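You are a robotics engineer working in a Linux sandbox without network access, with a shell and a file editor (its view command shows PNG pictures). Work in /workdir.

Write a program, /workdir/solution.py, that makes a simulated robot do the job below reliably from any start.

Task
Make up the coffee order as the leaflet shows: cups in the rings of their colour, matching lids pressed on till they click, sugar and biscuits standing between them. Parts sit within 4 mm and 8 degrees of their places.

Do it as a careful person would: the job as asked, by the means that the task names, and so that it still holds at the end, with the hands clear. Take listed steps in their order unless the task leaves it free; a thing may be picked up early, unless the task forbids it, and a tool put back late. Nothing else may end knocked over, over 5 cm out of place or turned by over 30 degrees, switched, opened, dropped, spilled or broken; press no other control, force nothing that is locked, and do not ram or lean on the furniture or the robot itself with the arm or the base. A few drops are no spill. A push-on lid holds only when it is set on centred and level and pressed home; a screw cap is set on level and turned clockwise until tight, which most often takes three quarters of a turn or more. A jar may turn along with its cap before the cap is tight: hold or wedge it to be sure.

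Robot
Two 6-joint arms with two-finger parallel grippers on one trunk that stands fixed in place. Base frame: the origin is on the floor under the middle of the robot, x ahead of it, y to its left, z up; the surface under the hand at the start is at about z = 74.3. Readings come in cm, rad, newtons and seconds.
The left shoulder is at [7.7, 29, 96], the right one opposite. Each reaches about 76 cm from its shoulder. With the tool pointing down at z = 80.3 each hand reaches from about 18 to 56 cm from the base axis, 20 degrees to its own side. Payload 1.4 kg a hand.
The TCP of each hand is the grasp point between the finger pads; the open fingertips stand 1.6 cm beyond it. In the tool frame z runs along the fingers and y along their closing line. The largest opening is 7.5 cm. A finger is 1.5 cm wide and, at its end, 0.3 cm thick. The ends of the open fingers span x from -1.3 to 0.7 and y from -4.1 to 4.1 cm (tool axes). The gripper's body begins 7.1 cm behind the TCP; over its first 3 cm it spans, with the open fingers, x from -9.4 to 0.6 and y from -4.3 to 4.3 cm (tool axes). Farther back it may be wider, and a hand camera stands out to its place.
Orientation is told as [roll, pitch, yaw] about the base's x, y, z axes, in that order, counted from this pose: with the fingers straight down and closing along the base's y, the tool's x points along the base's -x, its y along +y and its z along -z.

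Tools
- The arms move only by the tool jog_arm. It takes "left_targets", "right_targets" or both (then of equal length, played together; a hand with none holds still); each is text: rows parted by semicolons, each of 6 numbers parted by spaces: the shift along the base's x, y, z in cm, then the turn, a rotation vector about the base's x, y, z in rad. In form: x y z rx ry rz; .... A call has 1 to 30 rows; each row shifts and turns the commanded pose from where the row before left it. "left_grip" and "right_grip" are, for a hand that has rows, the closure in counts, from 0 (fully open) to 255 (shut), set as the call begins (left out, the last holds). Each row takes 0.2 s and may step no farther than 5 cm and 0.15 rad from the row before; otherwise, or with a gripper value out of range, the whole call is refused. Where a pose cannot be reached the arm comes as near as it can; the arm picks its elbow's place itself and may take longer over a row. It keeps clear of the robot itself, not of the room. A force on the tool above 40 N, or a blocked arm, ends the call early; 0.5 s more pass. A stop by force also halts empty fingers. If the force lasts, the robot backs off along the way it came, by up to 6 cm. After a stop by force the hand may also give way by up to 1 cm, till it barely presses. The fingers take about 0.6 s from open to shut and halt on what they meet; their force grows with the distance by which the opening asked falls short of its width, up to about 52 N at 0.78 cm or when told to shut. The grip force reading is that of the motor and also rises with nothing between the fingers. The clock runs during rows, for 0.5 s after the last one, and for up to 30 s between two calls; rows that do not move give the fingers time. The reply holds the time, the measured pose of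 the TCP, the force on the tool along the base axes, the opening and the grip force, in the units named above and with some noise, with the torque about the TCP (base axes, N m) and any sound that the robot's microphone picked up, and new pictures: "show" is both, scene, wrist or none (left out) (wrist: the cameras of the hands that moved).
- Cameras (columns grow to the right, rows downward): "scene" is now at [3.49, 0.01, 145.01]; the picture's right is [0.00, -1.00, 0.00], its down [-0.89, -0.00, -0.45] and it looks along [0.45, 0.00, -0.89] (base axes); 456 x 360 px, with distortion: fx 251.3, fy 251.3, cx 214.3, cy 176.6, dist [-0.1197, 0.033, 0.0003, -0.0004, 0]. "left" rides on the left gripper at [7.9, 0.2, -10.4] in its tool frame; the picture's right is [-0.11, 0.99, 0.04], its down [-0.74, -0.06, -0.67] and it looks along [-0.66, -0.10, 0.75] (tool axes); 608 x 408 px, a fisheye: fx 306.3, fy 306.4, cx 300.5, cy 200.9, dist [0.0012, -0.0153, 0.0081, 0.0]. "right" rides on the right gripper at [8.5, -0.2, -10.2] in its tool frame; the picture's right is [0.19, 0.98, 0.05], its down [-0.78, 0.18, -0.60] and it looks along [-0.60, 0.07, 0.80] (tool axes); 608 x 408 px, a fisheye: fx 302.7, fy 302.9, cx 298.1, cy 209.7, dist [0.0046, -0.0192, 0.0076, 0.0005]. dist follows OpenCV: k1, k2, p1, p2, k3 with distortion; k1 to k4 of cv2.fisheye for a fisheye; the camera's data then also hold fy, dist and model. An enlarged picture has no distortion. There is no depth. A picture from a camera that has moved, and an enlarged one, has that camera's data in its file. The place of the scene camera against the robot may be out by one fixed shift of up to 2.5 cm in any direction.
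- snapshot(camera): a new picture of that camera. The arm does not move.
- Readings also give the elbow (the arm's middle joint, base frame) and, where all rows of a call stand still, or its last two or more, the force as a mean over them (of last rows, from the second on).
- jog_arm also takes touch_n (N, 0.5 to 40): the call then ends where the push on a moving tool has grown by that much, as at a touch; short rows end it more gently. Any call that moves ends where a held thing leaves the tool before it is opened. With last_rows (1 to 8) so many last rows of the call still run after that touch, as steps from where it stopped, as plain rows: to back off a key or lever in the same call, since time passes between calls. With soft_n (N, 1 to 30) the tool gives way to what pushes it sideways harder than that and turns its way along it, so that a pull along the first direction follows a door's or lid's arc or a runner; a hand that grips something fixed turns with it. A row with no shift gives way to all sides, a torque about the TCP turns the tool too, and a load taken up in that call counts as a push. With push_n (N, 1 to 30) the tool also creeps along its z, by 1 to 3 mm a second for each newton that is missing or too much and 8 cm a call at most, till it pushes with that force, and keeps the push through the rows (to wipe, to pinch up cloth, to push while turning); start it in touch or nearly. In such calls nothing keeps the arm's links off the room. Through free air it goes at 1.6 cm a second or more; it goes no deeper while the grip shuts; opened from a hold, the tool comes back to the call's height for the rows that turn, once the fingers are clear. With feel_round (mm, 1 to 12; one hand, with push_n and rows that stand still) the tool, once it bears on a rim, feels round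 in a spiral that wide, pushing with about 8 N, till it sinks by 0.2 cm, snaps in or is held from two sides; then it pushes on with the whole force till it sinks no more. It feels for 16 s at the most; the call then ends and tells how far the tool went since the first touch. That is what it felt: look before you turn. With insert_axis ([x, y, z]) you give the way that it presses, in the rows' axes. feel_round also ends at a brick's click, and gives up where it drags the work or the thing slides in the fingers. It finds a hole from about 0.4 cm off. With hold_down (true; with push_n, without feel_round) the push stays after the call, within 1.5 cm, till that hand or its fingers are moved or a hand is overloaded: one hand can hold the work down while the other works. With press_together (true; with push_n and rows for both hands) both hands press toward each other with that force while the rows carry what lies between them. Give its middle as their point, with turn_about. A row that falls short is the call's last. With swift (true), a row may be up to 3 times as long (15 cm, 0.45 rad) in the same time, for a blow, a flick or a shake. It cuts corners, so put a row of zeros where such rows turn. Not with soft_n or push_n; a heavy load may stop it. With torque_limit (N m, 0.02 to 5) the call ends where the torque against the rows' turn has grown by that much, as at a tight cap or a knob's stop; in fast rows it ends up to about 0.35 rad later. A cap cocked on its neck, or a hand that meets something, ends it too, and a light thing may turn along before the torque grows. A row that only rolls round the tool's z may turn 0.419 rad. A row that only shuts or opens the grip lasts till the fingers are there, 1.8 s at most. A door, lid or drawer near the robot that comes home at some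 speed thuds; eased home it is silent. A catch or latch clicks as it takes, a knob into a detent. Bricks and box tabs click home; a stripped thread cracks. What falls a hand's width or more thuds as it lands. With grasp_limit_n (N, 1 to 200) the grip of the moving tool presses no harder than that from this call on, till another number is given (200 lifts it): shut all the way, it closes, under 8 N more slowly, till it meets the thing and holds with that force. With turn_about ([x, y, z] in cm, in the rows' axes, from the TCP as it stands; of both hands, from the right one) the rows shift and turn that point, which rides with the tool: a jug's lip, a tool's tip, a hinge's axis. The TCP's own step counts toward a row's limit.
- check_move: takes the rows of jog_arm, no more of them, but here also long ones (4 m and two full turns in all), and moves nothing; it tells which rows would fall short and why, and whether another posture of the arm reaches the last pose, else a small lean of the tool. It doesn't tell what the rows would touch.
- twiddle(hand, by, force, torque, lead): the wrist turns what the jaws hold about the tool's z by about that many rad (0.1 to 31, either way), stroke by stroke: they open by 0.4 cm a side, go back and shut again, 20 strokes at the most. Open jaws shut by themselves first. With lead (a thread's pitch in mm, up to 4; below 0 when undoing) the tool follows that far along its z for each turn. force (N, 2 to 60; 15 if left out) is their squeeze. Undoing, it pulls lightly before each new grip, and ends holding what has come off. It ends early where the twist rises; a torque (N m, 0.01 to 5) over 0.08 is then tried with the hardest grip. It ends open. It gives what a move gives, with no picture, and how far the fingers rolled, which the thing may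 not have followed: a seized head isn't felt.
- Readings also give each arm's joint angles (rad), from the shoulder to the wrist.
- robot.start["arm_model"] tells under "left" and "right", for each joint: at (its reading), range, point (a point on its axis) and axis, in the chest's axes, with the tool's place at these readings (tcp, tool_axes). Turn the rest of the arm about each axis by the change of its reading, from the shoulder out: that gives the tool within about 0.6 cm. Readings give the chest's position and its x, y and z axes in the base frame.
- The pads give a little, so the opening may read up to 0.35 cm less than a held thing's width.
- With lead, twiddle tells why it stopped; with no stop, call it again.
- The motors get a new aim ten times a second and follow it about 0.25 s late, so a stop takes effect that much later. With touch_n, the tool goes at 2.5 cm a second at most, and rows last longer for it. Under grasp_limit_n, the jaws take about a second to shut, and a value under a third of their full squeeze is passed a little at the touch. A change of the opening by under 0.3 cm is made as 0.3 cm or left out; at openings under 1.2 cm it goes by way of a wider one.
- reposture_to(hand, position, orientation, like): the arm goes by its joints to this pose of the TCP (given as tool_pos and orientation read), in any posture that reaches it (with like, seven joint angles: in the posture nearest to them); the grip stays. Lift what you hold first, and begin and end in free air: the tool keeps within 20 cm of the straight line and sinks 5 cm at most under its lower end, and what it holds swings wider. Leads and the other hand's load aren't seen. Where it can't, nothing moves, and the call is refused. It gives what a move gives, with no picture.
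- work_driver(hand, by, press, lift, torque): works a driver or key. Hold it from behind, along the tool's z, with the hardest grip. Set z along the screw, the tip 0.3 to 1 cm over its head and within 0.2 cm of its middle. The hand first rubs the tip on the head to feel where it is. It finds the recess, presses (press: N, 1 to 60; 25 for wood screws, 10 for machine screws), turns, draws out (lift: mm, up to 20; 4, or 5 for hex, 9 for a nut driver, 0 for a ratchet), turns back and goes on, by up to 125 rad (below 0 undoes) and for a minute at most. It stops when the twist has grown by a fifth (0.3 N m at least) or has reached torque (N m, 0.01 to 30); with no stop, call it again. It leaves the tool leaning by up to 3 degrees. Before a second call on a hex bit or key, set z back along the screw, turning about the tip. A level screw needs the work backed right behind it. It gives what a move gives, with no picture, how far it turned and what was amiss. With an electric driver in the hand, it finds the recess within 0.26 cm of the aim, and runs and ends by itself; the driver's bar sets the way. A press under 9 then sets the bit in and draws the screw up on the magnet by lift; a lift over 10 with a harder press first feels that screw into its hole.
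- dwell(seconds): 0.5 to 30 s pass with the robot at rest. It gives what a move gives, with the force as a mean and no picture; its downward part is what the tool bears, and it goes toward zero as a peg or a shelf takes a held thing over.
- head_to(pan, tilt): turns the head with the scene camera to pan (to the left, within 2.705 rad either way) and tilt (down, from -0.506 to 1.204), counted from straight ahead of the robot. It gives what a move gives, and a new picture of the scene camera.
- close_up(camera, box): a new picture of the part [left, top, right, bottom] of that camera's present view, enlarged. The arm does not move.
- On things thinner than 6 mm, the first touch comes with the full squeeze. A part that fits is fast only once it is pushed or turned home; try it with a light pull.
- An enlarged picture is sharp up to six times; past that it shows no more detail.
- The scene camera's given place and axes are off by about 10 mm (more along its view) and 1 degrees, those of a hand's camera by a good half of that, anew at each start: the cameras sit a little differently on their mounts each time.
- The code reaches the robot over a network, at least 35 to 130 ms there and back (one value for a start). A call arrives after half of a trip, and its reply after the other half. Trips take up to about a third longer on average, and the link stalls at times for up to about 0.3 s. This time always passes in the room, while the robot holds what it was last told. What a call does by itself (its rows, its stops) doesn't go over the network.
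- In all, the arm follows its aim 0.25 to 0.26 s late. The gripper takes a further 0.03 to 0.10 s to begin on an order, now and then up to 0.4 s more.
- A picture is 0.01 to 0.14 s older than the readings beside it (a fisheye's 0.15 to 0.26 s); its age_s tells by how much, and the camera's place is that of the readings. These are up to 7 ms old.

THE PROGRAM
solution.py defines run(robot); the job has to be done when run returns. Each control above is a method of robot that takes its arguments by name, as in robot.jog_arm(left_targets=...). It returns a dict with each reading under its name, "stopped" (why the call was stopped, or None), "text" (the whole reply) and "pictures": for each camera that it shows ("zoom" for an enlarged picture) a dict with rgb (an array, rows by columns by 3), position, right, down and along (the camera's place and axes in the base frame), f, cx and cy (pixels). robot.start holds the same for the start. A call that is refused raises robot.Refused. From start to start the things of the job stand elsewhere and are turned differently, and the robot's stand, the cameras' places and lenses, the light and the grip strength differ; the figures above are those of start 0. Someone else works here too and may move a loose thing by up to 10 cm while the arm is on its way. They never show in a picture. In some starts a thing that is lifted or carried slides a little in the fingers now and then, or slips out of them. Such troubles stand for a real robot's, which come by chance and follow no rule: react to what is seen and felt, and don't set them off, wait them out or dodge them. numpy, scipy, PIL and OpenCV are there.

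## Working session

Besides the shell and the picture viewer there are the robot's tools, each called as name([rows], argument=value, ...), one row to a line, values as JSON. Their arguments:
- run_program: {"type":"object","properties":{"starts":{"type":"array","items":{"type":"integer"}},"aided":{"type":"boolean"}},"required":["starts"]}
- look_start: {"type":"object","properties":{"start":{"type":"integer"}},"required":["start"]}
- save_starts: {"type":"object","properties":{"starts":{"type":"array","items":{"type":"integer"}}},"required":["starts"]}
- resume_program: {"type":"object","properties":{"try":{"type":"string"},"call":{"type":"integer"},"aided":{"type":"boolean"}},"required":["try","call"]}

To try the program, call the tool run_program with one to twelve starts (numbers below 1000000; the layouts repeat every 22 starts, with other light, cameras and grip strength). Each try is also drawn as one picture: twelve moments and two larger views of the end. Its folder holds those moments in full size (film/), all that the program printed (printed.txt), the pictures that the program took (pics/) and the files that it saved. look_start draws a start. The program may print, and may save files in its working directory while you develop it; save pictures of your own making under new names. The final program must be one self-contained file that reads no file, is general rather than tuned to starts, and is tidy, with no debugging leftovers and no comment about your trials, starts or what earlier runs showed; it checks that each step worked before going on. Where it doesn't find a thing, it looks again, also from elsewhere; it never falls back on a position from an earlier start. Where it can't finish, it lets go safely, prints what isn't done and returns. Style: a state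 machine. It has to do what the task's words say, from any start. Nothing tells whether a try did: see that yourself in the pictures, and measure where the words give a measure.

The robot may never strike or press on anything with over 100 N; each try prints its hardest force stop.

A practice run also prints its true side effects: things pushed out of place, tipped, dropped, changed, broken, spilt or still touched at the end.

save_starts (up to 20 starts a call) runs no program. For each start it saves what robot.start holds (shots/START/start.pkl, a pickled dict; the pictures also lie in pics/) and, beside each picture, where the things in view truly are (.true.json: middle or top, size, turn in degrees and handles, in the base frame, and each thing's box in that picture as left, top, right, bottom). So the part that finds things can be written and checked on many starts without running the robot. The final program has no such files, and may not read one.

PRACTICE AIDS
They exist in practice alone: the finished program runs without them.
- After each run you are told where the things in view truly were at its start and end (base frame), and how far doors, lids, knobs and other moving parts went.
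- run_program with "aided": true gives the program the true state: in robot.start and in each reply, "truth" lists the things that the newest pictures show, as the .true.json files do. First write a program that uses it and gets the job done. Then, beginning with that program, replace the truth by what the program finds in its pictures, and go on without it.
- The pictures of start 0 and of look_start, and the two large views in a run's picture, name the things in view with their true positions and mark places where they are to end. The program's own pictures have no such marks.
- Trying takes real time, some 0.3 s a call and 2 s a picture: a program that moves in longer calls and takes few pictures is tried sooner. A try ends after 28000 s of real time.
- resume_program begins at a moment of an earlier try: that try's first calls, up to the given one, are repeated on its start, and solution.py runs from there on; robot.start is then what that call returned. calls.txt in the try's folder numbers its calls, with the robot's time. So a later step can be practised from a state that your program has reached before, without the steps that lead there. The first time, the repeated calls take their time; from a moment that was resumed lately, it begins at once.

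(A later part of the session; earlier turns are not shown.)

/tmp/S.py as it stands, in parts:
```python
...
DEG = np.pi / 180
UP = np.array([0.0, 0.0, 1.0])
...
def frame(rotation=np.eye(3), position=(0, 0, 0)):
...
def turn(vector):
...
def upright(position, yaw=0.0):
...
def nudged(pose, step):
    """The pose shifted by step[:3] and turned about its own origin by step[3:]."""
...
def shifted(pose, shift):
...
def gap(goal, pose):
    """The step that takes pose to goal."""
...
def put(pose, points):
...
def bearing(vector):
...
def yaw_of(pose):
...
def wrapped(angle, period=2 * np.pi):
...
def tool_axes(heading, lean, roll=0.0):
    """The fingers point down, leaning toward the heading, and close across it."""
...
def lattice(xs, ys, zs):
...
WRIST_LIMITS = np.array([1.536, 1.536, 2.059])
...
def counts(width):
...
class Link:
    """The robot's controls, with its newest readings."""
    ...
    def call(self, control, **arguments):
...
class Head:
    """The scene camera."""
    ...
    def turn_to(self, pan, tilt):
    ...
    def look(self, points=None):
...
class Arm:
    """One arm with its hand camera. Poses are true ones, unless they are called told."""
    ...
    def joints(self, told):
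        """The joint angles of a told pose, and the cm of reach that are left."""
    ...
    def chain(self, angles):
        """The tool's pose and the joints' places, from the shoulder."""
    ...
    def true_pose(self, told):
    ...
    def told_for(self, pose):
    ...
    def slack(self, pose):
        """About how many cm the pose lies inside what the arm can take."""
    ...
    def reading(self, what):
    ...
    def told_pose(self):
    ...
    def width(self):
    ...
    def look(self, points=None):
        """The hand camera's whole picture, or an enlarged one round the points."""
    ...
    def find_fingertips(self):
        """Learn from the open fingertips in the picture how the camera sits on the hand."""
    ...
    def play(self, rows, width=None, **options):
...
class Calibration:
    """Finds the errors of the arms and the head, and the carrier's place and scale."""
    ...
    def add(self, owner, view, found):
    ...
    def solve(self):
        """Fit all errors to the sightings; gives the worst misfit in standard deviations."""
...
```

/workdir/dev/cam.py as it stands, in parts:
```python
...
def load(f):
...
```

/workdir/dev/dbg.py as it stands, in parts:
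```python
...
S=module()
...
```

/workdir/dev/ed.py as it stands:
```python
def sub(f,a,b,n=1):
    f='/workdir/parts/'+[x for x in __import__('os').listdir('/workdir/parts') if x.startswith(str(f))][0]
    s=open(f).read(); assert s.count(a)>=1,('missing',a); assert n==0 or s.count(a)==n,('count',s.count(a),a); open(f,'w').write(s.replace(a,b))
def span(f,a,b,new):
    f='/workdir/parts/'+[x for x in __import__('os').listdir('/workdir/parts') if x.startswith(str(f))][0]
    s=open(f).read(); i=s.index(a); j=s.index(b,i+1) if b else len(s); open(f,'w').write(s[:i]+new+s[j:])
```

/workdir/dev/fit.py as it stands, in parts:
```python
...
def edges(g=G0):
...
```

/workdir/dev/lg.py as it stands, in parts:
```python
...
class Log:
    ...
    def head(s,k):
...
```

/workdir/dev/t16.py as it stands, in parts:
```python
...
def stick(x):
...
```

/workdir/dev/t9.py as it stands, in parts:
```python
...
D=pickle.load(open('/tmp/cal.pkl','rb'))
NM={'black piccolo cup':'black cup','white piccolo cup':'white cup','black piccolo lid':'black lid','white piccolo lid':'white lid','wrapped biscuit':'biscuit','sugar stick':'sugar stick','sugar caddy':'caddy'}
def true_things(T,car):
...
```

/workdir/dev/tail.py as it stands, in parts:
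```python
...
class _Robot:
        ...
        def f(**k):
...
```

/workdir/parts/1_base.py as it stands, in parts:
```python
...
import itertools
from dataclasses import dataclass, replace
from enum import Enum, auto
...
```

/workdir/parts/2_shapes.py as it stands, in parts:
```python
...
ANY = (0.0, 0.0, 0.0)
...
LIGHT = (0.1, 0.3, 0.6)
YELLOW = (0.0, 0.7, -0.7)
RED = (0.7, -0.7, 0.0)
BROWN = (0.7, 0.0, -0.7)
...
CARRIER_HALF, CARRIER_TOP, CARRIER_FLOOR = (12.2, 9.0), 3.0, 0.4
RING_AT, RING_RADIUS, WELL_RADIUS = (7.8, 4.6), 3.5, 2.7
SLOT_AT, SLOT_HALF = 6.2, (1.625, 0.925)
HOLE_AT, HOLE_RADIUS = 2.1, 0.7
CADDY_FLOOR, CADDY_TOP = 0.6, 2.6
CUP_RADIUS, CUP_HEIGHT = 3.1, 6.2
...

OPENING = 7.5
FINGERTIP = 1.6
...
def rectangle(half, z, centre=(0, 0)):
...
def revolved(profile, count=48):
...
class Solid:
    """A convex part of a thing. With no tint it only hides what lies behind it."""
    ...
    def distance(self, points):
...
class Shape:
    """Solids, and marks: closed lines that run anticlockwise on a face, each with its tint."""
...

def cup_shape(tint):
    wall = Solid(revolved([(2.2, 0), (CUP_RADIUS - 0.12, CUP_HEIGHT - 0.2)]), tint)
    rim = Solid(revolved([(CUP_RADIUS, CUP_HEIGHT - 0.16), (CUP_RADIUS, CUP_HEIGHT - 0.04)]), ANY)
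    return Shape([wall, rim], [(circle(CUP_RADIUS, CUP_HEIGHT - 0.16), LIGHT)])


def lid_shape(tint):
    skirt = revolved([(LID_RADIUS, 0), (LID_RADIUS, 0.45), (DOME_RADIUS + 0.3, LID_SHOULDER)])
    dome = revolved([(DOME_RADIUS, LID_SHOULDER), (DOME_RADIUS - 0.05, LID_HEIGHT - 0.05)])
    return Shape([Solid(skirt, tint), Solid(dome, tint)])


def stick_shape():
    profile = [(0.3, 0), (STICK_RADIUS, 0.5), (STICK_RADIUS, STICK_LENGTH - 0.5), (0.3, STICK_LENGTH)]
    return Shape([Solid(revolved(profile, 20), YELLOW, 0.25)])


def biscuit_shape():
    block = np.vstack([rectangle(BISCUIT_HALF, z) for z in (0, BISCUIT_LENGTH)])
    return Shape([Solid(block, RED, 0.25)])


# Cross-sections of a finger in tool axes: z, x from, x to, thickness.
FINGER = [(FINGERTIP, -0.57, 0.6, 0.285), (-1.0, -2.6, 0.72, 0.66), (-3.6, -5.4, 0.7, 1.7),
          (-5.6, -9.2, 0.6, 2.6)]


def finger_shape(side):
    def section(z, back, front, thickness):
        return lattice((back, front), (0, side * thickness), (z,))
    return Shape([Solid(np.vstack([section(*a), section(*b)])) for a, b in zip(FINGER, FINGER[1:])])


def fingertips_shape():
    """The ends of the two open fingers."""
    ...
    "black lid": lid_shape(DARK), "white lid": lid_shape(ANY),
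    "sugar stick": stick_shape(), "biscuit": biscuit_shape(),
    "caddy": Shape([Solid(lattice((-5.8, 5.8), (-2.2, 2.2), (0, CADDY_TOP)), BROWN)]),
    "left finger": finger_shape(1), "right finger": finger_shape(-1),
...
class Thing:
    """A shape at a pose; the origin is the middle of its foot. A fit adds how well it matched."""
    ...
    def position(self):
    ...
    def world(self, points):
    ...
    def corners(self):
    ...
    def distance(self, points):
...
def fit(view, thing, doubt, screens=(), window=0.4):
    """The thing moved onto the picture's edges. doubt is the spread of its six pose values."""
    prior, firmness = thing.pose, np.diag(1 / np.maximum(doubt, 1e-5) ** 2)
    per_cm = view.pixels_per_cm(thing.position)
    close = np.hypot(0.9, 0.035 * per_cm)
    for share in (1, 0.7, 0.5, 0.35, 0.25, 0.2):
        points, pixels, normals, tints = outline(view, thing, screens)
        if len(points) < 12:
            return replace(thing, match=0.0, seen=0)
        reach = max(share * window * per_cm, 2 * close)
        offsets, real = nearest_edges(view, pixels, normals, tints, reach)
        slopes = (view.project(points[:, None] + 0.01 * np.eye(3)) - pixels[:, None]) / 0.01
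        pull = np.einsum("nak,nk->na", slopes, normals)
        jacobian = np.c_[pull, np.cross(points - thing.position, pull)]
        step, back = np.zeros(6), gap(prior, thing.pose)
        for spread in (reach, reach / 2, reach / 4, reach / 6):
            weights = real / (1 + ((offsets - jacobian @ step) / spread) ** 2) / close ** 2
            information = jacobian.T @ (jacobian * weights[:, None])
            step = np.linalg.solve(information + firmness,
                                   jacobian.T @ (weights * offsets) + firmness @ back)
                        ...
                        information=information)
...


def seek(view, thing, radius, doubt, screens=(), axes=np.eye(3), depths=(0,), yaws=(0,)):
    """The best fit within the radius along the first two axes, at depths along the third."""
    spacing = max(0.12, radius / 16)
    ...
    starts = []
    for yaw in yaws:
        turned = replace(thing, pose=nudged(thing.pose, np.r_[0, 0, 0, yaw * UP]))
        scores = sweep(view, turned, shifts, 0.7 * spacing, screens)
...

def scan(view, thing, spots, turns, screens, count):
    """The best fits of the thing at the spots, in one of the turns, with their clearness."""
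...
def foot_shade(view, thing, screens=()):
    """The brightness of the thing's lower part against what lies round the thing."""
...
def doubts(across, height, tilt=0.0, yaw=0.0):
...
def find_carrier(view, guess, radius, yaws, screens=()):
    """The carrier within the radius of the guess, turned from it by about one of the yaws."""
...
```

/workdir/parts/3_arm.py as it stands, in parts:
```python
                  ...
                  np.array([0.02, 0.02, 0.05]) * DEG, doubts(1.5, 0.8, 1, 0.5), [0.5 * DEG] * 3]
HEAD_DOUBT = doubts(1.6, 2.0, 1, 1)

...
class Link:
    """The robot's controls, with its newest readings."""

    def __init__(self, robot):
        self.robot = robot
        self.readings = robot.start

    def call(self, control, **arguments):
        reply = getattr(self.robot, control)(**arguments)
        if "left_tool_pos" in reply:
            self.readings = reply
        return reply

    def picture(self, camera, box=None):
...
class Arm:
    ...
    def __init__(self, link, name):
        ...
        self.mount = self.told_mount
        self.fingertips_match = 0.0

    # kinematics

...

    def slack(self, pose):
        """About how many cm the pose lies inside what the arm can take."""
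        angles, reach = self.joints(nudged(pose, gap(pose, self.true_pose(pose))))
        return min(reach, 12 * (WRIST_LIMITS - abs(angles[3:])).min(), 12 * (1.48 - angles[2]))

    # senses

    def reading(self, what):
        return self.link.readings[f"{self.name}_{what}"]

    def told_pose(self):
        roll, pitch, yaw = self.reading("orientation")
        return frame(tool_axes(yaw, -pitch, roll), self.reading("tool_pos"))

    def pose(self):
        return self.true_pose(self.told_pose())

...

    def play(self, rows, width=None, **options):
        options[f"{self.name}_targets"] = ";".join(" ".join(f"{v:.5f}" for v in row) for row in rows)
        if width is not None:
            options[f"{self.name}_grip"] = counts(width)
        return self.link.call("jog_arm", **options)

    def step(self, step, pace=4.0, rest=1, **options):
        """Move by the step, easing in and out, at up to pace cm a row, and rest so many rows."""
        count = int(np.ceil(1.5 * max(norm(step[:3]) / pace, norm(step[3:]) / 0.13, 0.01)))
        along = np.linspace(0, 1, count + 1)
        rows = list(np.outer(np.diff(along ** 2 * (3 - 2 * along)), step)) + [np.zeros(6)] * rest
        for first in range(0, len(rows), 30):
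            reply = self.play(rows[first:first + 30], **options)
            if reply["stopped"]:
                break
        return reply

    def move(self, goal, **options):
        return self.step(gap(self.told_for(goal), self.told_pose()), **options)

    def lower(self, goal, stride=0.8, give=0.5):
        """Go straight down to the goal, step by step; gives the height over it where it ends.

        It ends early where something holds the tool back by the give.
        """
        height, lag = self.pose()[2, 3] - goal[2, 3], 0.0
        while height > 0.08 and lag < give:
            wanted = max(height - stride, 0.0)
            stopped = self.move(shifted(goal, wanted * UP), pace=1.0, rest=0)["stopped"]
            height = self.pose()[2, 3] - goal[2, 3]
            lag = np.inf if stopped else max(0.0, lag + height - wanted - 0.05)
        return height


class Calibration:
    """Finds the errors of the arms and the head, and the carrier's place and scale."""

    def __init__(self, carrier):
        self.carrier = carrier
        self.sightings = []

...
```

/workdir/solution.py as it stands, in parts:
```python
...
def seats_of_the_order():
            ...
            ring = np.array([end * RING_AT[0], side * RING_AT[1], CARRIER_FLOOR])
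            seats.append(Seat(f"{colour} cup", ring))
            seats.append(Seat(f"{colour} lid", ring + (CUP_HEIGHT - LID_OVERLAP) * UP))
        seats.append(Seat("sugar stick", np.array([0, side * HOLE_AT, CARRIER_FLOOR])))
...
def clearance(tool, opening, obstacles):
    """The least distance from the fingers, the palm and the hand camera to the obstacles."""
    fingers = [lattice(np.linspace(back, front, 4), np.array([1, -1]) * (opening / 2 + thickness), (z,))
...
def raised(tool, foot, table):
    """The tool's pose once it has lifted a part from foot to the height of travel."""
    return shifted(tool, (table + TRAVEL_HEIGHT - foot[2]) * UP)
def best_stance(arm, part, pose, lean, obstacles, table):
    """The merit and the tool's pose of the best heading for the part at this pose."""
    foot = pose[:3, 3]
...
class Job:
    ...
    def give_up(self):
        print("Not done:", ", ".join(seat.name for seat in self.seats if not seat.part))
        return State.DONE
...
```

View /workdir/v/a.png

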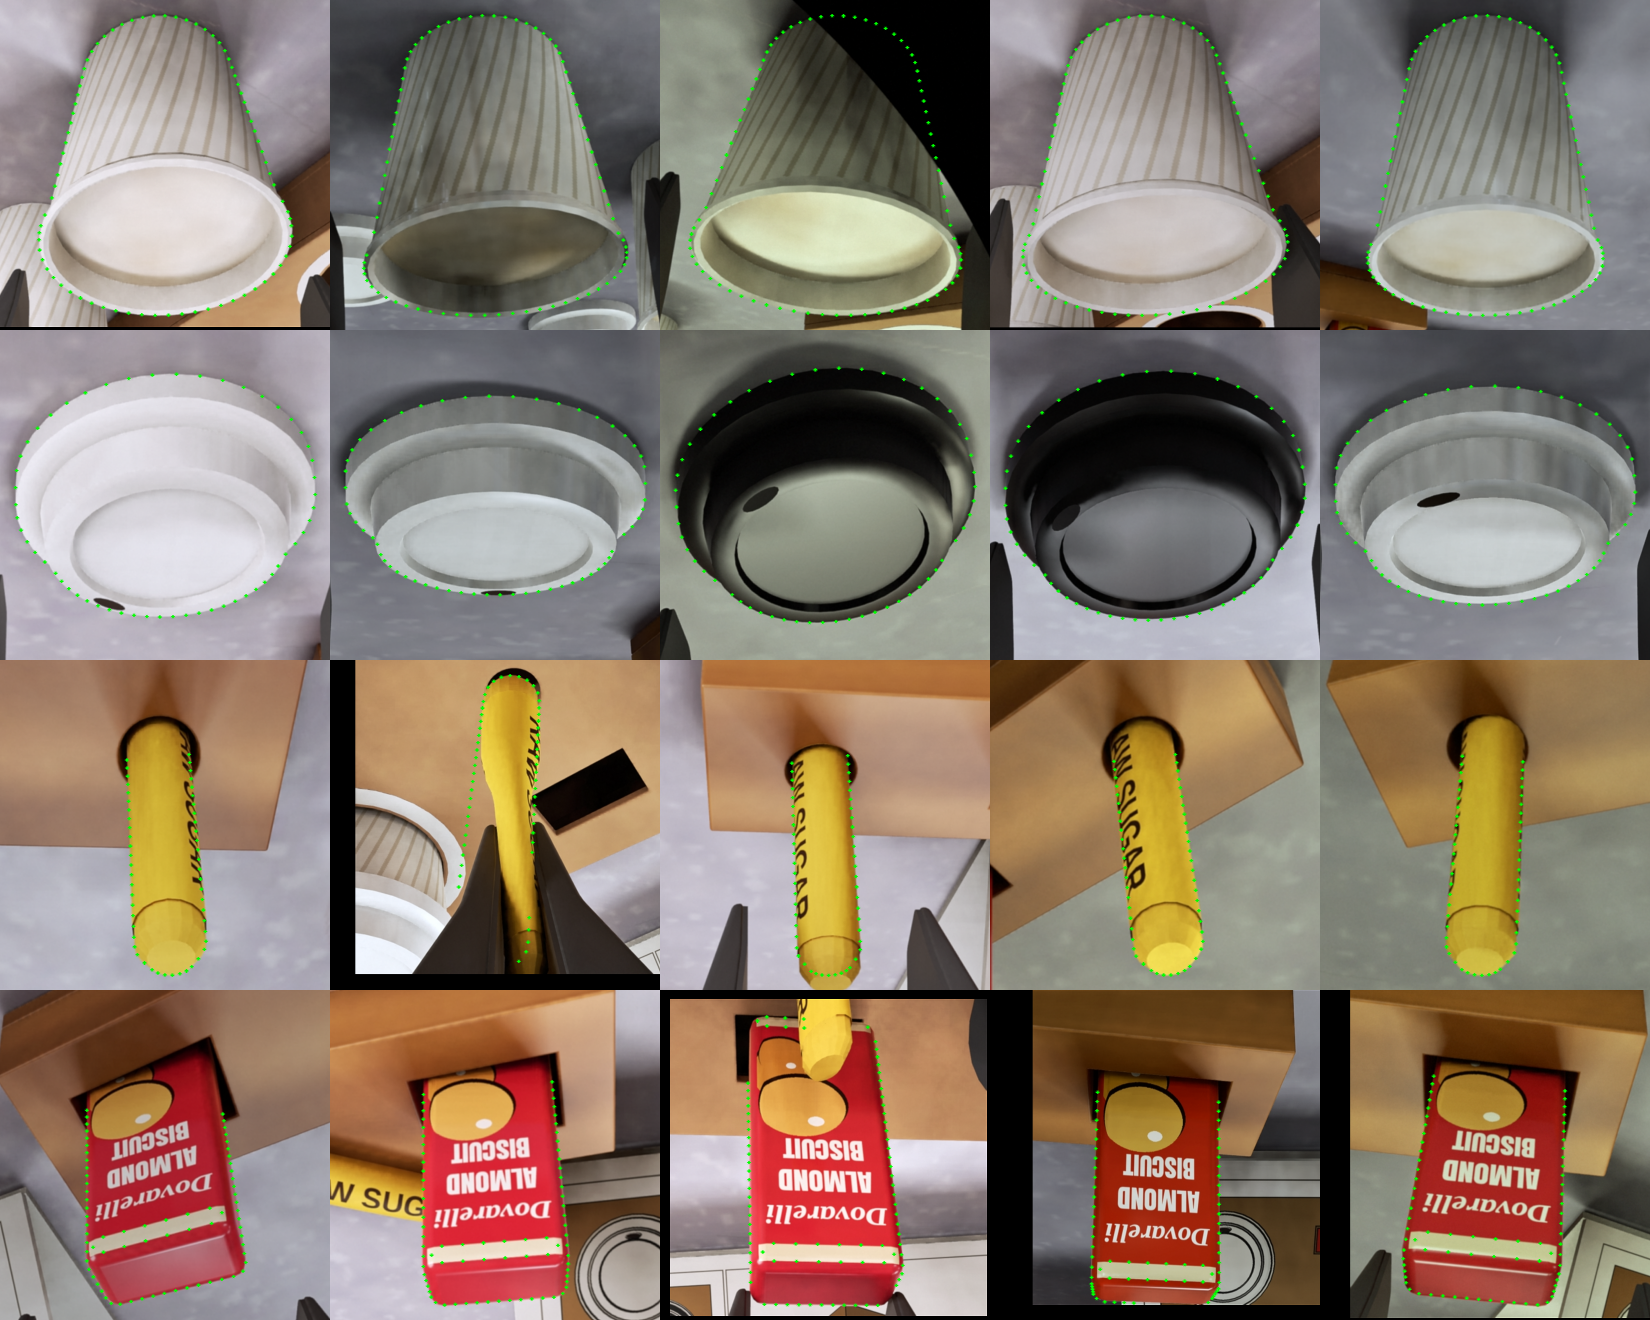

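```bash
cd /workdir/dev && export OMP_NUM_THREADS=1 && python3 - <<'E'
from ed import *
span(2,'CADDY_FLOOR, CADDY_TOP','OPENING =','''CADDY_HALF, CADDY_TOP, CADDY_FLOOR, POCKET_AT = (5.8, 2.2), 2.6, 0.6, 3.0
CUP_RADIUS, CUP_HEIGHT = 3.12, 6.14
LID_RADIUS, LID_SHOULDER, DOME_RADIUS, LID_HEIGHT = 3.33, 0.58, 2.66, 1.59
STICK_RADIUS, STICK_LENGTH = 0.615, 7.4
BISCUIT_HALF, BISCUIT_LENGTH, BISCUIT_BANDS = (1.5, 0.76), 7.2, ((0.33, 0.64), (6.56, 6.96))

''')
span(2,'def cup_shape','# Cross-sections','''def cup_shape(tint):
    wall = revolved([(2.28, 0), (CUP_RADIUS - 0.1, CUP_HEIGHT - 0.22)])
    rim = revolved([(CUP_RADIUS - 0.08, CUP_HEIGHT - 0.22), (CUP_RADIUS, CUP_HEIGHT - 0.1),
                    (CUP_RADIUS, CUP_HEIGHT)])
    return Shape([Solid(wall, tint), Solid(rim, ANY)])


def lid_shape(tint):
    skirt = revolved([(LID_RADIUS, 0), (LID_RADIUS - 0.05, LID_SHOULDER)])
    dome = revolved([(DOME_RADIUS + 0.15, LID_SHOULDER), (DOME_RADIUS - 0.12, LID_HEIGHT)])
    return Shape([Solid(skirt, tint), Solid(dome, tint)])


def stick_shape(round_up_to):
    """A sugar stick. The fingers flatten it, so a held one is round only at its foot."""
    profile = [(0.4, 0), (STICK_RADIUS, 0.32), (STICK_RADIUS, round_up_to - 0.32), (0.4, round_up_to)]
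    solids = [Solid(revolved(profile, 20), YELLOW, 0.2)]
    if round_up_to < STICK_LENGTH:
        solids.append(Solid(revolved([(0.65, round_up_to - 0.4), (0.65, STICK_LENGTH)], 20)))
    return Shape(solids)


def biscuit_shape():
    (x, y), bevel, foot = BISCUIT_HALF, 0.16, BISCUIT_BANDS[0][1]
    body = [rectangle(half, z) for half in ((x, y - bevel), (x - bevel, y))
            for z in (foot, BISCUIT_LENGTH - bevel)]
    body.append(rectangle((x - bevel, y - bevel), BISCUIT_LENGTH))
    bands = [np.array([(1.3, y, low), (-1.3, y, low), (-1.3, y, high), (1.3, y, high)]) * (side, side, 1)
             for side in (1, -1) for low, high in BISCUIT_BANDS]
    return Shape([Solid(np.vstack(body), RED, 0.25), Solid(lattice((-x, x), (-y, y), (0, foot)))],
                 [(band, LIGHT) for band in bands])


''')
sub(2,'''    "sugar stick": stick_shape(), "biscuit": biscuit_shape(),
    "caddy": Shape([Solid(lattice((-5.8, 5.8), (-2.2, 2.2), (0, CADDY_TOP)), BROWN)]),''','''    "sugar stick": stick_shape(STICK_LENGTH), "pinched stick": stick_shape(3.4),
    "biscuit": biscuit_shape(),
    "caddy": Shape([Solid(np.vstack([rectangle(CADDY_HALF, z) for z in (0, CADDY_TOP)]), BROWN)]),''')
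sub(2,'''def seek(view, thing, radius, doubt, screens=(), axes=np.eye(3), depths=(0,), yaws=(0,)):
    """The best fit within the radius along the first two axes, at depths along the third."""''','''def seek(view, thing, radius, doubt, screens=(), axes=np.eye(3), depths=(0,), angles=(0,)):
    """The best fit within the radius along two axes, at depths along and angles about the third."""''')
sub(2,'''    for yaw in yaws:
        turned = replace(thing, pose=nudged(thing.pose, np.r_[0, 0, 0, yaw * UP]))''','''    for angle in angles:
        turned = replace(thing, pose=nudged(thing.pose, np.r_[0, 0, 0, angle * axes[:, 2]]))''')
sub(2,'''    """The thing moved onto the picture's edges. doubt is the spread of its six pose values."""''','''    """The thing moved onto the picture's edges. doubt is the spread of its six pose values."""''')
sub(3,'''HEAD_DOUBT = doubts''','''JOINT_STIFFNESS = 100 * np.array([80, 80, 80, 10, 10, 10])
HAND_CAMERA = np.array([9.2, 0.0, -11.0])
HEAD_DOUBT = doubts''')
sub(3,'''        self.readings = robot.start

''','''        self.readings = robot.start
        self.snaps = 0

''')
sub(3,'''            self.readings = reply
''','''            self.readings = reply
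        self.snaps += any(sound in str(reply.get("heard")) for sound in ("snap", "click"))
''')
sub(3,'''with its newest readings.''','''with its newest readings and a count of the snaps that it heard.''')
span(3,'    def slack(','    # senses','''    def slack(self, pose):
        """About how many cm the pose lies inside what the arm can take."""
        told = nudged(pose, gap(pose, self.true_pose(pose)))
        angles, reach = self.joints(told)
        camera = put(told, HAND_CAMERA)
        off_body = min(norm((camera - self.shoulder)[:2]) - 8.3, max(camera[0] - 18.8, camera[2] - 86.8))
        return min(reach, off_body, 12 * (WRIST_LIMITS - abs(angles[3:])).min(), 12 * (1.48 - angles[2]))

    def spring(self, force):
        """How far the command has to lie beyond the tool for it to push with the force."""
        angles, _ = self.joints(self.told_pose())
        pose, _ = self.chain(angles)
        slopes = np.array([gap(self.chain(angles + 1e-4 * row)[0], pose) / 1e-4 for row in np.eye(6)])
        return (slopes[:, :3] @ force / JOINT_STIFFNESS) @ slopes

''')
sub(3,'''        self.fingertips_match = 0.0
''','''        self.fingertips_match = 0.0
        self.command = self.told_pose()
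''')
span(3,'    def play(','class Calibration','''    def play(self, rows, width=None, **options):
        """Play the rows; tells whether all of them ran."""
        options[f"{self.name}_targets"] = ";".join(" ".join(f"{v:.5f}" for v in row) for row in rows)
        if width is not None:
            options[f"{self.name}_grip"] = counts(width)
        reply = self.link.call("jog_arm", **options)
        if reply["stopped"] or any("out of reach" in key for key in reply):
            self.command = self.told_pose()
            return False
        for row in rows:
            self.command = nudged(self.command, row)
        return True

    def step(self, step, pace=4.0, rest=1, **options):
        """Move by the step, easing in and out, at up to pace cm a row, and rest so many rows."""
        count = int(np.ceil(1.5 * max(norm(step[:3]) / pace, norm(step[3:]) / 0.13, 0.01)))
        along = np.linspace(0, 1, count + 1)
        rows = list(np.outer(np.diff(along ** 2 * (3 - 2 * along)), step)) + [np.zeros(6)] * rest
        return all(self.play(rows[first:first + 30], **options) for first in range(0, len(rows), 30))

    def move(self, goal, **options):
        return self.step(gap(self.told_for(goal), self.command), **options)

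    def grip(self, width, **options):
        self.play(np.zeros((5, 6)), width=width, **options)

    def relax(self):
        """Take the command back to where the tool is, so that it no longer presses."""
        self.step(gap(self.told_pose(), self.command), pace=1.0)

    def error(self, goal):
        return gap(self.told_for(goal), self.told_pose())

    def settle(self, goal, point, tolerance):
        """Work against the joints' friction till a point of the tool is plumb with its goal."""
        for _ in range(8):
            miss = put(goal, point) - put(self.pose(), point)
            if norm(miss[:2]) < tolerance and abs(miss[2]) < 0.25:
                break
            if not self.step(0.7 * self.error(goal), pace=1.5, rest=0):
                return False
        return True

    def lower(self, goal, stride, give):
        """Go straight down in strides till at the goal or held back by the give; tells the height left."""
        height, lag = self.pose()[2, 3] - goal[2, 3], 0.0
        while height > 0.08 and lag < give:
            down = np.clip(height, 0.2, stride)
            level, below = shifted(goal, height * UP), shifted(goal, (height - down) * UP)
            ran = self.step(self.error(below) - 0.3 * self.error(level), pace=1.5, rest=0)
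            height = self.pose()[2, 3] - goal[2, 3]
            lag = max(0.0, lag + self.pose()[2, 3] - below[2, 3] - 0.06) if ran else np.inf
        return height

    def press(self, most):
        """Press straight down ever harder, up to so many N; tells whether something snapped."""
        snaps = self.link.snaps
        for force in np.arange(6, most + 1, 3.5):
            felt = np.array(self.reading("ft_force"))
            more = np.r_[np.clip(0.4 * felt[:2], -1, 1), -np.clip(force - felt[2], 2.5, 4.5)]
            if not self.step(self.spring(more), pace=1.0, rest=2) or self.link.snaps > snaps:
                break
        self.relax()
        return self.link.snaps > snaps


''')
E
cat > ../parts/4_plan.py <<'E'
# ---------------------------------------------------------------- planning

@dataclass(frozen=True)
class Handling:
    """How a kind of part is taken and put in; lengths are at scale 1."""
    height: float   # of the fingertips over the part's foot
    width: float    # of the part between them
    play: float     # how much wider they open
    shut_to: float  # the opening asked for in the grip
    squeeze: float  # N
    depth: float    # how far the part sinks into its seat


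WELL_DEPTH = CARRIER_TOP - CARRIER_FLOOR
# In the order of the leaflet's steps.
HANDLING = {
    "cup": Handling(4.1, 6.03, 2.0, 0.0, 12, WELL_DEPTH),
    "lid": Handling(LID_SHOULDER + 0.1, 2 * DOME_RADIUS, 0.95, 0.0, 12, 0.45),
    "stick": Handling(4.4, 2 * STICK_RADIUS, 1.5, 0.6, 8, WELL_DEPTH),
    "biscuit": Handling(4.1, 2 * BISCUIT_HALF[0], 1.5, 0.0, 8, WELL_DEPTH),
}
TRAVEL_HEIGHT = 9.4
LEANS = np.array([20, 15, 25, 10, 30, 34, 38, 42]) * DEG
HAND_POINTS = np.vstack([HAND_CAMERA + 1.2 * lattice((-1, 0, 1), (-1, 0, 1), (-1, 0, 1)),
                         lattice((1, 3, 5, 7), (-1, 1), (-11,)),
                         lattice((-9.4, -4.4, 0.6), (-6.5, -3, 0, 3, 6.5), (-6.5,))])


@dataclass(eq=False)
class Seat:
    """Where a part belongs, and the part once it is there; both in the carrier's axes."""
    name: str
    at: np.ndarray
    under: "Seat" = None
    part: Thing = None

    @property
    def kind(self):
        return self.name.split()[-1]

    def is_ready(self):
        return not self.part and (not self.under or self.under.part)

    def pose(self, carrier):
        """Where the part's foot has to go. A lid goes where its cup really stands."""
        place = self.at * carrier.scale
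        if self.under and self.under.part:
            place = np.r_[self.under.part.world(CUP_HEIGHT * UP)[:2], place[2]]
        return carrier.pose @ frame(position=place)


def seats_of_the_order():
    seats = []
    for side in (1, -1):
        for end, colour in ((1, "white"), (-1, "black")):
            cup = Seat(f"{colour} cup", np.array([end * RING_AT[0], side * RING_AT[1], CARRIER_FLOOR]))
            seats += [cup, Seat(f"{colour} lid", cup.at + (CUP_HEIGHT - HANDLING["lid"].depth) * UP, cup)]
        seats.append(Seat("sugar stick", np.array([0, side * HOLE_AT, CARRIER_FLOOR])))
        seats.append(Seat("biscuit", np.array([0, side * SLOT_AT, CARRIER_FLOOR])))
    return seats


@dataclass
class Plan:
    """An arm takes the part with the tool at grasp and leaves it at goal with the tool at release.

    A plan works if its merit is above 0. With no seat, the goal is a spot on the table.
    """
    merit: float = -np.inf
    arm: Arm = None
    part: Thing = None
    goal: np.ndarray = None
    grasp: np.ndarray = None
    release: np.ndarray = None
    seat: Seat = None


def best_of(plans):
    return max(plans, key=lambda plan: plan.merit, default=Plan())


def opening_for(part):
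    handling = HANDLING[part.kind]
    return min(OPENING, handling.width * part.scale + handling.play)


def tool_on(part, foot, heading, lean):
    """The tool's pose on the part when that stands at foot."""
    axes = tool_axes(heading, lean)
    on_axis = axes @ ((0.25, 0, FINGERTIP) if part.kind == "lid" else (-0.1, 0, 0.4))
    lowest = axes @ (0.6, 0, FINGERTIP)
    return frame(axes, foot + HANDLING[part.kind].height * part.scale * UP - np.r_[on_axis[:2], lowest[2]])


def clearance(tool, opening, obstacles):
    """The least distance from the fingers, the palm and the hand camera to the obstacles."""
    fingers = [lattice(np.linspace(back, front, 4), np.array([1, -1]) * (opening / 2 + thickness), (z,))
               for z, back, front, thickness in FINGER]
    points = put(tool, np.vstack(fingers + [HAND_POINTS]))
    near = [thing for thing in obstacles
            if thing.distance(tool[:3, 3]) < 18 and thing.corners()[:, 2].max() > points[:, 2].min() - 0.8]
    return min([thing.distance(points).min() for thing in near], default=np.inf)


class Planner:
    """Chooses the arm and the stances of its hand among the things as they stand."""

    def __init__(self, arms, carrier, things):
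        self.arms, self.carrier, self.things = arms, carrier, things

    def raised(self, tool, foot):
        """The tool's pose once it has lifted a part from foot to the height of travel."""
        return shifted(tool, (self.carrier.world(TRAVEL_HEIGHT * UP)[2] - foot[2]) * UP)

    def after(self, part, goal):
        things = [replace(part, pose=goal) if thing is part else thing for thing in self.things]
        return Planner(self.arms, self.carrier, things)

    def stance(self, arm, part, pose, lean):
        """The merit and the tool's pose of the best heading for the part at this pose."""
        foot = pose[:3, 3]
        outward = bearing(foot - arm.shoulder)
        obstacles = [thing for thing in self.things
                     if thing is not part and norm((thing.position - foot)[:2]) > 1]
        if part.kind == "biscuit":
            swerves = wrapped(yaw_of(pose) + np.array([90, -90]) * DEG - outward)
        else:
            swerves = np.arange(-96, 97, 12) * DEG
        best = (-np.inf, None)
        for swerve in sorted(swerves, key=abs):
            merit = 2.0 - 0.5 * abs(swerve)
            tool = tool_on(part, foot, outward + swerve, lean)
            if merit > best[0]:
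                merit = min(merit, arm.slack(self.raised(tool, foot)) - 0.4, arm.slack(tool) - 0.4)
            if merit > best[0]:
                merit = min(merit, 1.5 * (clearance(tool, opening_for(part), obstacles) - 0.3))
            if merit > best[0]:
                best = (merit, tool)
        return best

    def move(self, part, goal):
        """The best way to take the part to the goal."""
        best = Plan()
        for lean, arm in itertools.product(LEANS, self.arms):
            merit = 2.0 - abs(lean - LEANS[0]) / (15 * DEG)
            tools = []
            for pose in (part.pose, goal):
                if merit > best.merit:
                    ease, tool = self.stance(arm, part, pose, lean)
                    merit, tools = min(merit, ease), tools + [tool]
            if merit > best.merit:
                best = Plan(merit, arm, part, goal, *tools)
        return best

    def relay(self, part, goal):
        """The best move to a free spot of the table from which the part can go on to the goal."""
        feet = np.array([thing.position for thing in self.things])
        spots = lattice(np.arange(max(28, feet[:, 0].min()), 49, 5), np.arange(-30, 31, 5),
                        (self.carrier.position[2],))
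        for thing in self.things:
            spots = spots[thing.distance(spots + UP) > 5.5]
        plans = []
        for spot in spots:
            first = self.move(part, upright(spot))
            if first.merit > best_of(plans).merit:
                onward = self.after(part, first.goal).move(replace(part, pose=first.goal), goal)
                plans.append(replace(first, merit=min(first.merit, onward.merit)))
        return best_of(plans)

    def first_move(self, parts, seats):
        """The move of one of these like parts that also leaves a good move for the other."""
        plans = []
        for part, seat in itertools.product(parts, seats):
            plan = replace(self.move(part, seat.pose(self.carrier)), seat=seat)
            later = [self.after(part, plan.goal).move(other, place.pose(self.carrier)).merit
                     for other, place in itertools.product(parts, seats)
                     if plan.merit > 0 and other is not part and place is not seat]
            worth = [min(plan.merit, 1.0)] + [np.clip(merit, -1.0, 1.0) for merit in later]
            plans.append((plan.merit > 0, min(worth) + 0.1 * (plan.merit + sum(worth[1:])), plan))
        plan = max(plans, key=lambda entry: entry[:2])[2]
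        if plan.merit < 0.3 and plan.seat.kind in ("cup", "lid"):
            plan = best_of([plan, self.relay(plan.part, plan.goal)])
        return plan


E
cat > ../parts/5_job.py <<'E'
# ---------------------------------------------------------------- the job

TABLE_GUESS = 74.0
CARRIER_BOX = lattice((-15, 15), (-15, 15), (0, 8))
# Where a hand looks at the carrier from: its offset from it, on its own side, lean and swerve.
LOOKOUTS = [((-14, 12, 23), 10, 0), ((-8, 30, 17), 20, 17), ((6, 30, 17), 25, 0), ((2, 16, 15), 25, 17),
            ((-8, 7, 14), 25, -17), ((-12, -4, 15), 25, 0), ((-6, 5, 21), 5, 17)]
GOOD_MATCH, FAIR_MATCH = 0.7, 0.45
MOST_SETBACKS = 6
LID_FORCE = 34


class State(Enum):
    CALIBRATE = auto()
    SURVEY = auto()
    CHOOSE = auto()
    APPROACH = auto()
    GRASP = auto()
    CARRY = auto()
    AIM = auto()
    INSERT = auto()
    RELEASE = auto()
    BACK_OFF = auto()
    FINISH = auto()
    DONE = auto()


class Job:
    """The state machine: each state has a method of its name, which gives the next state."""

    def __init__(self, robot):
        self.link = Link(robot)
        self.head = Head(self.link)
        self.arms = [Arm(self.link, name) for name in ("left", "right")]
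        self.seats = seats_of_the_order()
        self.setbacks = Counter()
        self.carrier = None
        self.loose = []
        self.plan = None
        self.held = None
        self.pecks = 0

    def run(self):
        state = State.CALIBRATE
        while state is not State.DONE:
            state = getattr(self, state.name.lower())()

    # what is where

    @property
    def table(self):
        return self.carrier.position[2]

    def seated(self, carrier):
        return [seat.part.moved(carrier.pose) for seat in self.seats if seat.part]

    def things(self):
        return [self.carrier] + self.seated(self.carrier) + self.loose

    def planner(self):
        return Planner(self.arms, self.carrier, self.things())

    def missing(self, name):
        wanted = 2 if name == "caddy" else sum(seat.name == name and not seat.part for seat in self.seats)
        return wanted - sum(thing.name == name for thing in self.loose)

    def gather(self, views, name, spots, turns):
        """Add the clearest things of this name at the spots to the loose ones, as many as are missing."""
        sample = Thing(name, np.eye(4), self.carrier.scale)
        found = []
        for view in views if self.missing(name) else []:
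            for clearness, thing in scan(view, sample, spots, turns, self.things(), self.missing(name) + 3):
                if clearness > 0.25 and (thing.kind not in ("cup", "lid")
                                         or (foot_shade(view, thing, self.things()) < 0.5) == ("black" in name)):
                    found.append((clearness, thing))
        for _, thing in sorted(found, key=lambda entry: -entry[0]):
            alike = [other for other in self.loose if other.kind == thing.kind]
            if self.missing(name) and all(norm(other.position - thing.position) > 5 for other in alike):
                self.loose.append(thing)

    def free_spots(self):
        spots = lattice(np.arange(18, 70, 0.5), np.arange(-56, 56, 0.5), (self.table,))
        for thing in self.things():
            near = norm(spots - thing.position, axis=1) < 18
            near[near] = thing.distance(spots[near] + 0.3 * UP) < 1.5
            spots = spots[~near]
        return spots

    def refind_carrier(self):
        doubt = doubts(1, 0, 0, 5)
        view = self.head.look(self.carrier.position + CARRIER_BOX)
        found = fit(view, self.carrier, doubt, self.seated(self.carrier), window=0.9)
        if found.match < GOOD_MATCH:
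            view = self.head.look(self.carrier.position + 1.7 * CARRIER_BOX)
            moved = seek(view, self.carrier, 12, doubt, self.seated(self.carrier), angles=np.arange(-48, 49, 4) * DEG)
            found = max(found, fit(view, moved, doubt, self.seated(moved), window=0.9), key=lambda thing: thing.match)
        if found.match > FAIR_MATCH:
            self.carrier = found
        return found.match > FAIR_MATCH

    def screens(self):
        return self.plan.arm.parts() + [thing for thing in self.things() if thing is not self.plan.part]

    def close_view(self, thing, margin):
        round_it = thing.corners()[::4, None] + margin * lattice((-1, 1), (-1, 1), (-1, 0.5))
        return self.plan.arm.look(round_it.reshape(-1, 3))

    def still_holding(self):
        """See how the part sits in the fingers now; tells whether it is still there."""
        arm, handling = self.plan.arm, HANDLING[self.held.kind]
        if not handling.shut_to and arm.width() < 0.85 * handling.width * self.held.scale:
            return False
        tool = arm.pose()
        part, yaw = self.held.moved(tool), 2 * (self.held.kind == "biscuit")
        view = self.close_view(part, 1.5)
        found = fit(view, part, doubts(0.3, 0.08, 0.5 if part.kind == "stick" else 3, yaw), self.screens())
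        if found.match < GOOD_MATCH:
            slid = seek(view, part, 2.8, doubts(0.5, 0.5, 6, yaw), self.screens(), axes=tool[:3, [2, 0, 1]],
                        angles=np.arange(-24, 25, 6) * DEG)
            found = slid if slid.match > found.match + 0.1 else found
        if found.match > FAIR_MATCH:
            self.held = found.moved(inv(tool))
        return found.match > FAIR_MATCH or not handling.shut_to

    def tool_goal(self):
        """The tool's pose that stands the held part upright at its goal."""
        goal = self.plan.goal
        twist = yaw_of(self.plan.release @ self.held.pose) - yaw_of(goal)
        if self.held.kind == "biscuit":
            twist -= wrapped(twist, np.pi)
        return goal @ upright((0, 0, 0), twist) @ inv(self.held.pose)

    def depth(self):
        return HANDLING[self.held.kind].depth * self.held.scale if self.plan.seat else 0.0

    def park(self):
        for arm in self.arms:
            rest = frame(tool_axes(0.5 * arm.side, 0), (20, 48 * arm.side, 100))
            if norm(gap(rest, arm.pose())) > 5:
                arm.move(rest, width=OPENING)

    # the states

    def calibrate(self):
        """Learn the errors of the arms and the cameras from many looks at the carrier."""
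        self.park()
        self.head.turn_to(0.0, 1.0)
        guess = Thing("carrier", upright((42, 0, TABLE_GUESS)))
        found = find_carrier(self.head.lens, guess, 24, np.arange(0, 360, 6) * DEG)
        view = self.head.look(found.position + CARRIER_BOX)
        found = fit(view, found, doubts(2, 2, 4, 4))
        eye = view.pose[:3, 3]
        scale = (eye[2] - TABLE_GUESS) / (eye[2] - found.position[2])
        calibration = Calibration(
            Thing("carrier", upright(eye + scale * (found.position - eye), yaw_of(found.pose)), scale))
        calibration.add(self.head, view, found)
        for arm in self.arms:
            for offset, lean, swerve in LOOKOUTS:
                middle = calibration.carrier.position
                place = middle + np.multiply(offset, (1, arm.side, 1))
                outward = bearing(place - arm.shoulder)
                heading = bearing(middle - place) + arm.side * swerve * DEG
                heading = np.clip(heading, outward - 1.2, outward + 1.2)
                poses = [frame(tool_axes(heading, more * DEG), place) for more in range(lean, 50, 3)]
                arm.move(max(poses, key=lambda pose: min(arm.slack(pose), 1.0)), rest=3)
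                if arm.fingertips_match < 0.85:
                    arm.find_fingertips()
                view = arm.look()
                found = find_carrier(view, calibration.carrier, 7, np.array([-5, 0, 5]) * DEG, arm.parts())
                if found.match > 0.55:
                    calibration.add(arm, view, found)
                    calibration.solve()
            self.park()
        self.carrier = calibration.carrier
        return State.SURVEY

    def survey(self):
        """With the arms out of the way, find the carrier and all that stands round it."""
        self.park()
        self.refind_carrier()
        views = [self.head.look(lattice((18, 72), (-4 * side, 51 * side), (self.table, self.table + 5)))
                 for side in (1, -1)]
        self.loose = []
        self.gather(views, "caddy", self.free_spots()[::3], [turn(yaw * DEG * UP) for yaw in range(0, 180, 10)])
        for name in ("black cup", "white cup", "black lid", "white lid"):
            self.gather(views, name, self.free_spots(), [np.eye(3)])
        caddies = [thing for thing in self.loose if thing.kind == "caddy"]
        for name in ("biscuit", "sugar stick") if caddies else ():
            pockets = [caddy.world((end * POCKET_AT, 0, CADDY_FLOOR) + 0.3 * lattice(range(-2, 3), range(-2, 3), (0,)))
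                       for caddy in caddies for end in (1, -1)]
            self.gather(views, name, np.vstack(pockets), [caddy.pose[:3, :3] for caddy in caddies])
        for thing in self.loose:
            if thing.kind == "biscuit":
                thing.pose[:3, :3] = min(caddies, key=lambda caddy: caddy.distance(thing.position)).pose[:3, :3]
        return State.CHOOSE

    def choose(self):
        """Pick the next move: the leaflet's steps in turn, and in each the hardest move first."""
        for kind in HANDLING:
            plans = []
            for name in dict.fromkeys(seat.name for seat in self.seats if seat.kind == kind):
                seats = [seat for seat in self.seats if seat.name == name and seat.is_ready()]
                parts = [thing for thing in self.loose if thing.name == name]
                if seats and parts and self.setbacks[name] < MOST_SETBACKS:
                    plans.append(self.planner().first_move(parts, seats))
            plans = [plan for plan in plans if plan.merit > 0]
            if plans:
                self.plan = min(plans, key=lambda plan: plan.merit)
                return State.APPROACH
        return State.FINISH

    def approach(self):
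        """Hold the open fingers just over the part and see exactly where it stands."""
        plan, arm, part = self.plan, self.plan.arm, self.plan.part
        tips = part.world(HANDLING[part.kind].height * UP)
        over = (part.corners()[:, 2].max() + 1.2 - tips[2]) * UP
        if not arm.move(shifted(self.planner().raised(plan.grasp, tips), 1.5 * UP), width=opening_for(part)):
            return State.BACK_OFF
        for _ in range(3):
            if not arm.move(shifted(plan.grasp, over), pace=2, rest=3):
                break
            guess = replace(part, pose=shifted(part.pose, (plan.part.position - part.position) * UP))
            doubt = doubts(1, 0.06, 0, 10 * (part.kind == "biscuit"))
            found = seek(self.close_view(guess, 1.5), guess, 1.5, doubt, self.screens())
            if found.match < FAIR_MATCH:
                break
            shift = norm(found.position - part.position)
            part, plan.grasp = found, found.pose @ inv(part.pose) @ plan.grasp
            if shift < 0.4:
                self.held = part.moved(inv(plan.grasp))
                return State.GRASP
        return State.BACK_OFF

    def grasp(self):
        """Go down round the part, shut the fingers on it and lift it."""
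        plan, arm, handling = self.plan, self.plan.arm, HANDLING[self.held.kind]
        if arm.lower(plan.grasp, stride=0.8, give=0.8) > 0.4:
            return State.BACK_OFF
        arm.settle(plan.grasp, np.zeros(3), 0.2)
        self.held = self.held.moved(inv(arm.pose()) @ plan.grasp)
        self.held.pose[1, 3] = 0
        if self.held.kind == "stick":
            self.held.name = "pinched stick"
        arm.grip(handling.shut_to * self.held.scale, grasp_limit_n=handling.squeeze)
        if not handling.shut_to and abs(arm.width() - handling.width * self.held.scale) > 0.45:
            return State.BACK_OFF
        arm.move(self.planner().raised(plan.grasp, plan.part.position), pace=1.5, rest=3)
        return State.CARRY if self.still_holding() else State.BACK_OFF

    def carry(self):
        """Take the part over everything else to above its goal."""
        arm, planner = self.plan.arm, self.planner()
        start = planner.raised(arm.pose(), put(arm.pose(), self.held.position))
        if start[2, 3] > arm.pose()[2, 3] + 0.7:
            arm.settle(start, np.zeros(3), 1.0)
        sag = gap(arm.command, arm.told_pose())[2] * UP
        arrived = arm.move(shifted(planner.raised(self.tool_goal(), self.plan.goal[:3, 3]), 0.5 * sag), pace=2.5, rest=3)
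        self.pecks = 0
        return State.AIM

    def aim(self):
        """See the part and its seat from the hand, and bring the one just over the other."""
        plan, arm = self.plan, self.plan.arm
        carrier = self.carrier
        for _ in range(4):
            if not self.still_holding():
                return State.BACK_OFF
            if plan.seat:
                screens = arm.parts() + [self.held.moved(arm.pose())] + self.seated(carrier)
                carrier = fit(arm.look(), carrier, doubts(0.4, 0.3, 0.7, 0.7), screens, window=0.7)
                plan.goal = plan.seat.pose(carrier)
            hover = shifted(self.tool_goal(), (self.depth() + 0.5) * UP)
            if norm(gap(hover, arm.pose())[:3]) < 1.0:
                arm.settle(hover, self.held.position, 0.07)
                return State.INSERT
            arm.lower(shifted(hover, 0.3 * UP), stride=2.0, give=1.2)
            arm.step(np.zeros(6))
        return State.INSERT

    def insert(self):
        """Lower the part into its seat; a lid is pressed till it snaps. If it catches, aim anew."""
        plan, arm = self.plan, self.plan.arm
        goal = self.tool_goal()
        left = arm.lower(goal, stride=0.4, give=0.7)
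        if plan.seat and self.held.kind == "lid":
            home = left < self.depth() + 0.3 and arm.press(LID_FORCE)
        else:
            home = left < 0.5
        self.pecks += 1
        if home or self.pecks >= 8:
            return State.RELEASE
        arm.relax()
        arm.step(np.r_[0, 0, 1.2, 0, 0, 0], pace=1.0, rest=3)
        return State.AIM

    def release(self):
        """Let go, draw the hand up and see whether the part sits in its seat."""
        plan, arm = self.plan, self.plan.arm
        arm.relax()
        tool = arm.pose()
        arm.grip(opening_for(plan.part))
        part, self.held = replace(self.held.moved(tool), name=plan.part.name), None
        arm.step(np.r_[0, 0, 6, 0, 0, 0], pace=1.5, rest=3)
        if plan.seat:
            screens = arm.parts() + self.seated(self.carrier)
            carrier = fit(arm.look(), self.carrier, doubts(0.4, 0.3, 0.7, 0.7), screens + [part], window=0.9)
            goal = plan.seat.pose(carrier)
            part.pose = goal @ upright((0, 0, 0), yaw_of(part.pose) - yaw_of(goal))
            doubt = doubts(0.2, 0.05, 2, 3 * (part.kind == "biscuit"))
            part = fit(self.close_view(part, 1.0), part, doubt, screens + [carrier], window=0.6)
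            plan.seat.part = part.moved(inv(carrier.pose))
        arm.move(shifted(tool, (self.table + 14 - tool[2, 3]) * UP))
        return State.SURVEY

    def back_off(self):
        """Something went wrong: open the fingers, draw the hand up and begin this part again."""
        arm = self.plan.arm
        self.setbacks[self.plan.part.name] += 1
        self.held = None
        arm.relax()
        arm.grip(opening_for(self.plan.part))
        arm.move(shifted(arm.pose(), max(0, self.table + 14 - arm.pose()[2, 3]) * UP), pace=2)
        return State.SURVEY

    def finish(self):
        self.park()
        undone = [seat.name for seat in self.seats if not seat.part]
        print("Not done: " + ", ".join(undone) if undone else "The order is made up.")
        return State.DONE


def run(robot):
    Job(robot).run()
E
python3 - <<'E'
from ed import *
sub(1,'from dataclasses','from collections import Counter\nfrom dataclasses')
E
cat > t12.py <<'E'
from t9 import *
import time
class Fake: pass
for s,(V,car,T) in D.items():
    R=Fake(); R.start=pickle.load(open(f'/workdir/shots/{s}/start.pkl','rb'))
    j=S.Job(R); j.carrier=car; j.park=lambda:0; it=iter(V['scene']); j.head.look=lambda p:next(it)
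    t0=time.time(); j.survey(); TT=true_things(T,car)
    print(s,len(j.loose),'%.1f'%(time.time()-t0),'%.2f'%j.carrier.match,' '.join('%.1f'%min([S.norm(t.position-f.position) for t in TT if t.name==f.name],default=-1) for f in j.loose),end='\n  ')
    while j.choose() is S.State.APPROACH:
        p=j.plan; print('%s %s %.1f l%.0f%s;'%(p.part.name[0]+p.part.kind[0],p.arm.name[0],p.merit,np.degrees(np.arccos(-p.grasp[2,2])),'' if p.seat else ' RELAY'),end=' ')
        if p.seat: j.loose.remove(p.part); p.seat.part=S.replace(p.part,pose=S.frame(position=p.seat.at*car.scale))
        else: p.part.pose=p.goal
    print('%.1f'%(time.time()-t0),end=' '); j.finish()
E
python3 t12.py
```

```text
2 14 1.7 1.00 -1.0 -1.0 0.1 0.1 0.2 0.1 0.0 0.0 0.2 0.2 0.2 0.1 0.1 0.2
  wc r 1.9 l20; wc r 1.1 l34; bc l 2.0 l20; bc l 1.7 l20; wl r 2.0 l20; wl r 1.3 l30; bl l 2.0 l20; bl l 1.9 l20; ss l 2.0 l20; ss r 1.3 l30; bb l 1.7 l20; bb r 1.1 l34; 4.6 The order is made up.
3 14 1.7 0.99 -1.0 -1.0 0.2 1.0 0.3 0.3 0.2 0.2 50.0 0.6 0.5 0.4 0.5 0.4
  wc r 2.0 l20; wc r 2.0 l20; bc l 2.0 l20; bc l 1.5 l25; wl r 2.0 l20; wl l 1.1 l34; bl l 2.0 l20; bl l 1.7 l25; ss r 1.1 l34; ss l 1.1 l34; bb l 1.1 l34; 6.7 Not done: biscuit
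4 14 1.7 0.99 -1.0 -1.0 0.2 0.1 0.0 0.0 0.1 0.1 0.1 0.1 0.2 0.1 0.1 0.1
  wc r 2.0 l20; wc l 1.7 l25; bc l 2.0 l20; bc l 1.9 l20; wl r 2.0 l20; wl r 1.5 l20; bl l 2.0 l20; bl l 1.8 l20; ss l 2.0 l20; ss r 1.9 l20; bb l 1.7 l20; bb r 1.3 l15; 3.2 The order is made up.
5 14 1.7 1.00 -1.0 -1.0 0.1 0.1 0.1 0.1 0.1 0.2 0.1 0.1 0.1 0.0 0.1 0.1
  wc r 1.3 l30; wc l 1.1 l34; bc l 2.0 l20; bc l 1.6 l25; wl r 1.3 l30; wl r 0.6 l38; bl l 2.0 l20; bl l 1.8 l20; ss r 1.4 l25; ss l 1.3 l30; bb r 1.6 l25; bb l 1.3 l30; 7.5 The order is made up.
6 13 1.6 1.00 -1.0 -1.0 0.2 0.2 0.0 44.9 0.2 0.0 0.1 0.0 0.1 0.2 0.0
  wc r 2.0 l20; wc l 1.3 l30; bc l 2.0 l20; bc l 1.3 l30; wl r 2.0 l20; wl r 2.0 l20; bl l 2.0 l20; ss r 2.0 l20; ss l 1.3 l30; bb r 1.2 l30; bb l 1.1 l34; 6.0 Not done: black lid
8 14 1.7 0.99 -1.0 -1.0 0.1 1.2 0.2 0.1 0.2 0.2 60.3 0.3 0.2 0.3 0.2 0.2
  wc r 2.0 l20; wc r 2.0 l20; bc l 2.0 l20; bc l 1.8 l20; bl l 1.8 l20; bl l 1.8 l20; wl l 2.0 l20; wl r 1.5 l20; ss l 2.0 l20; ss r 1.8 l20; bb l 1.7 l20; bb r 1.5 l15; 3.7 The order is made up.
```

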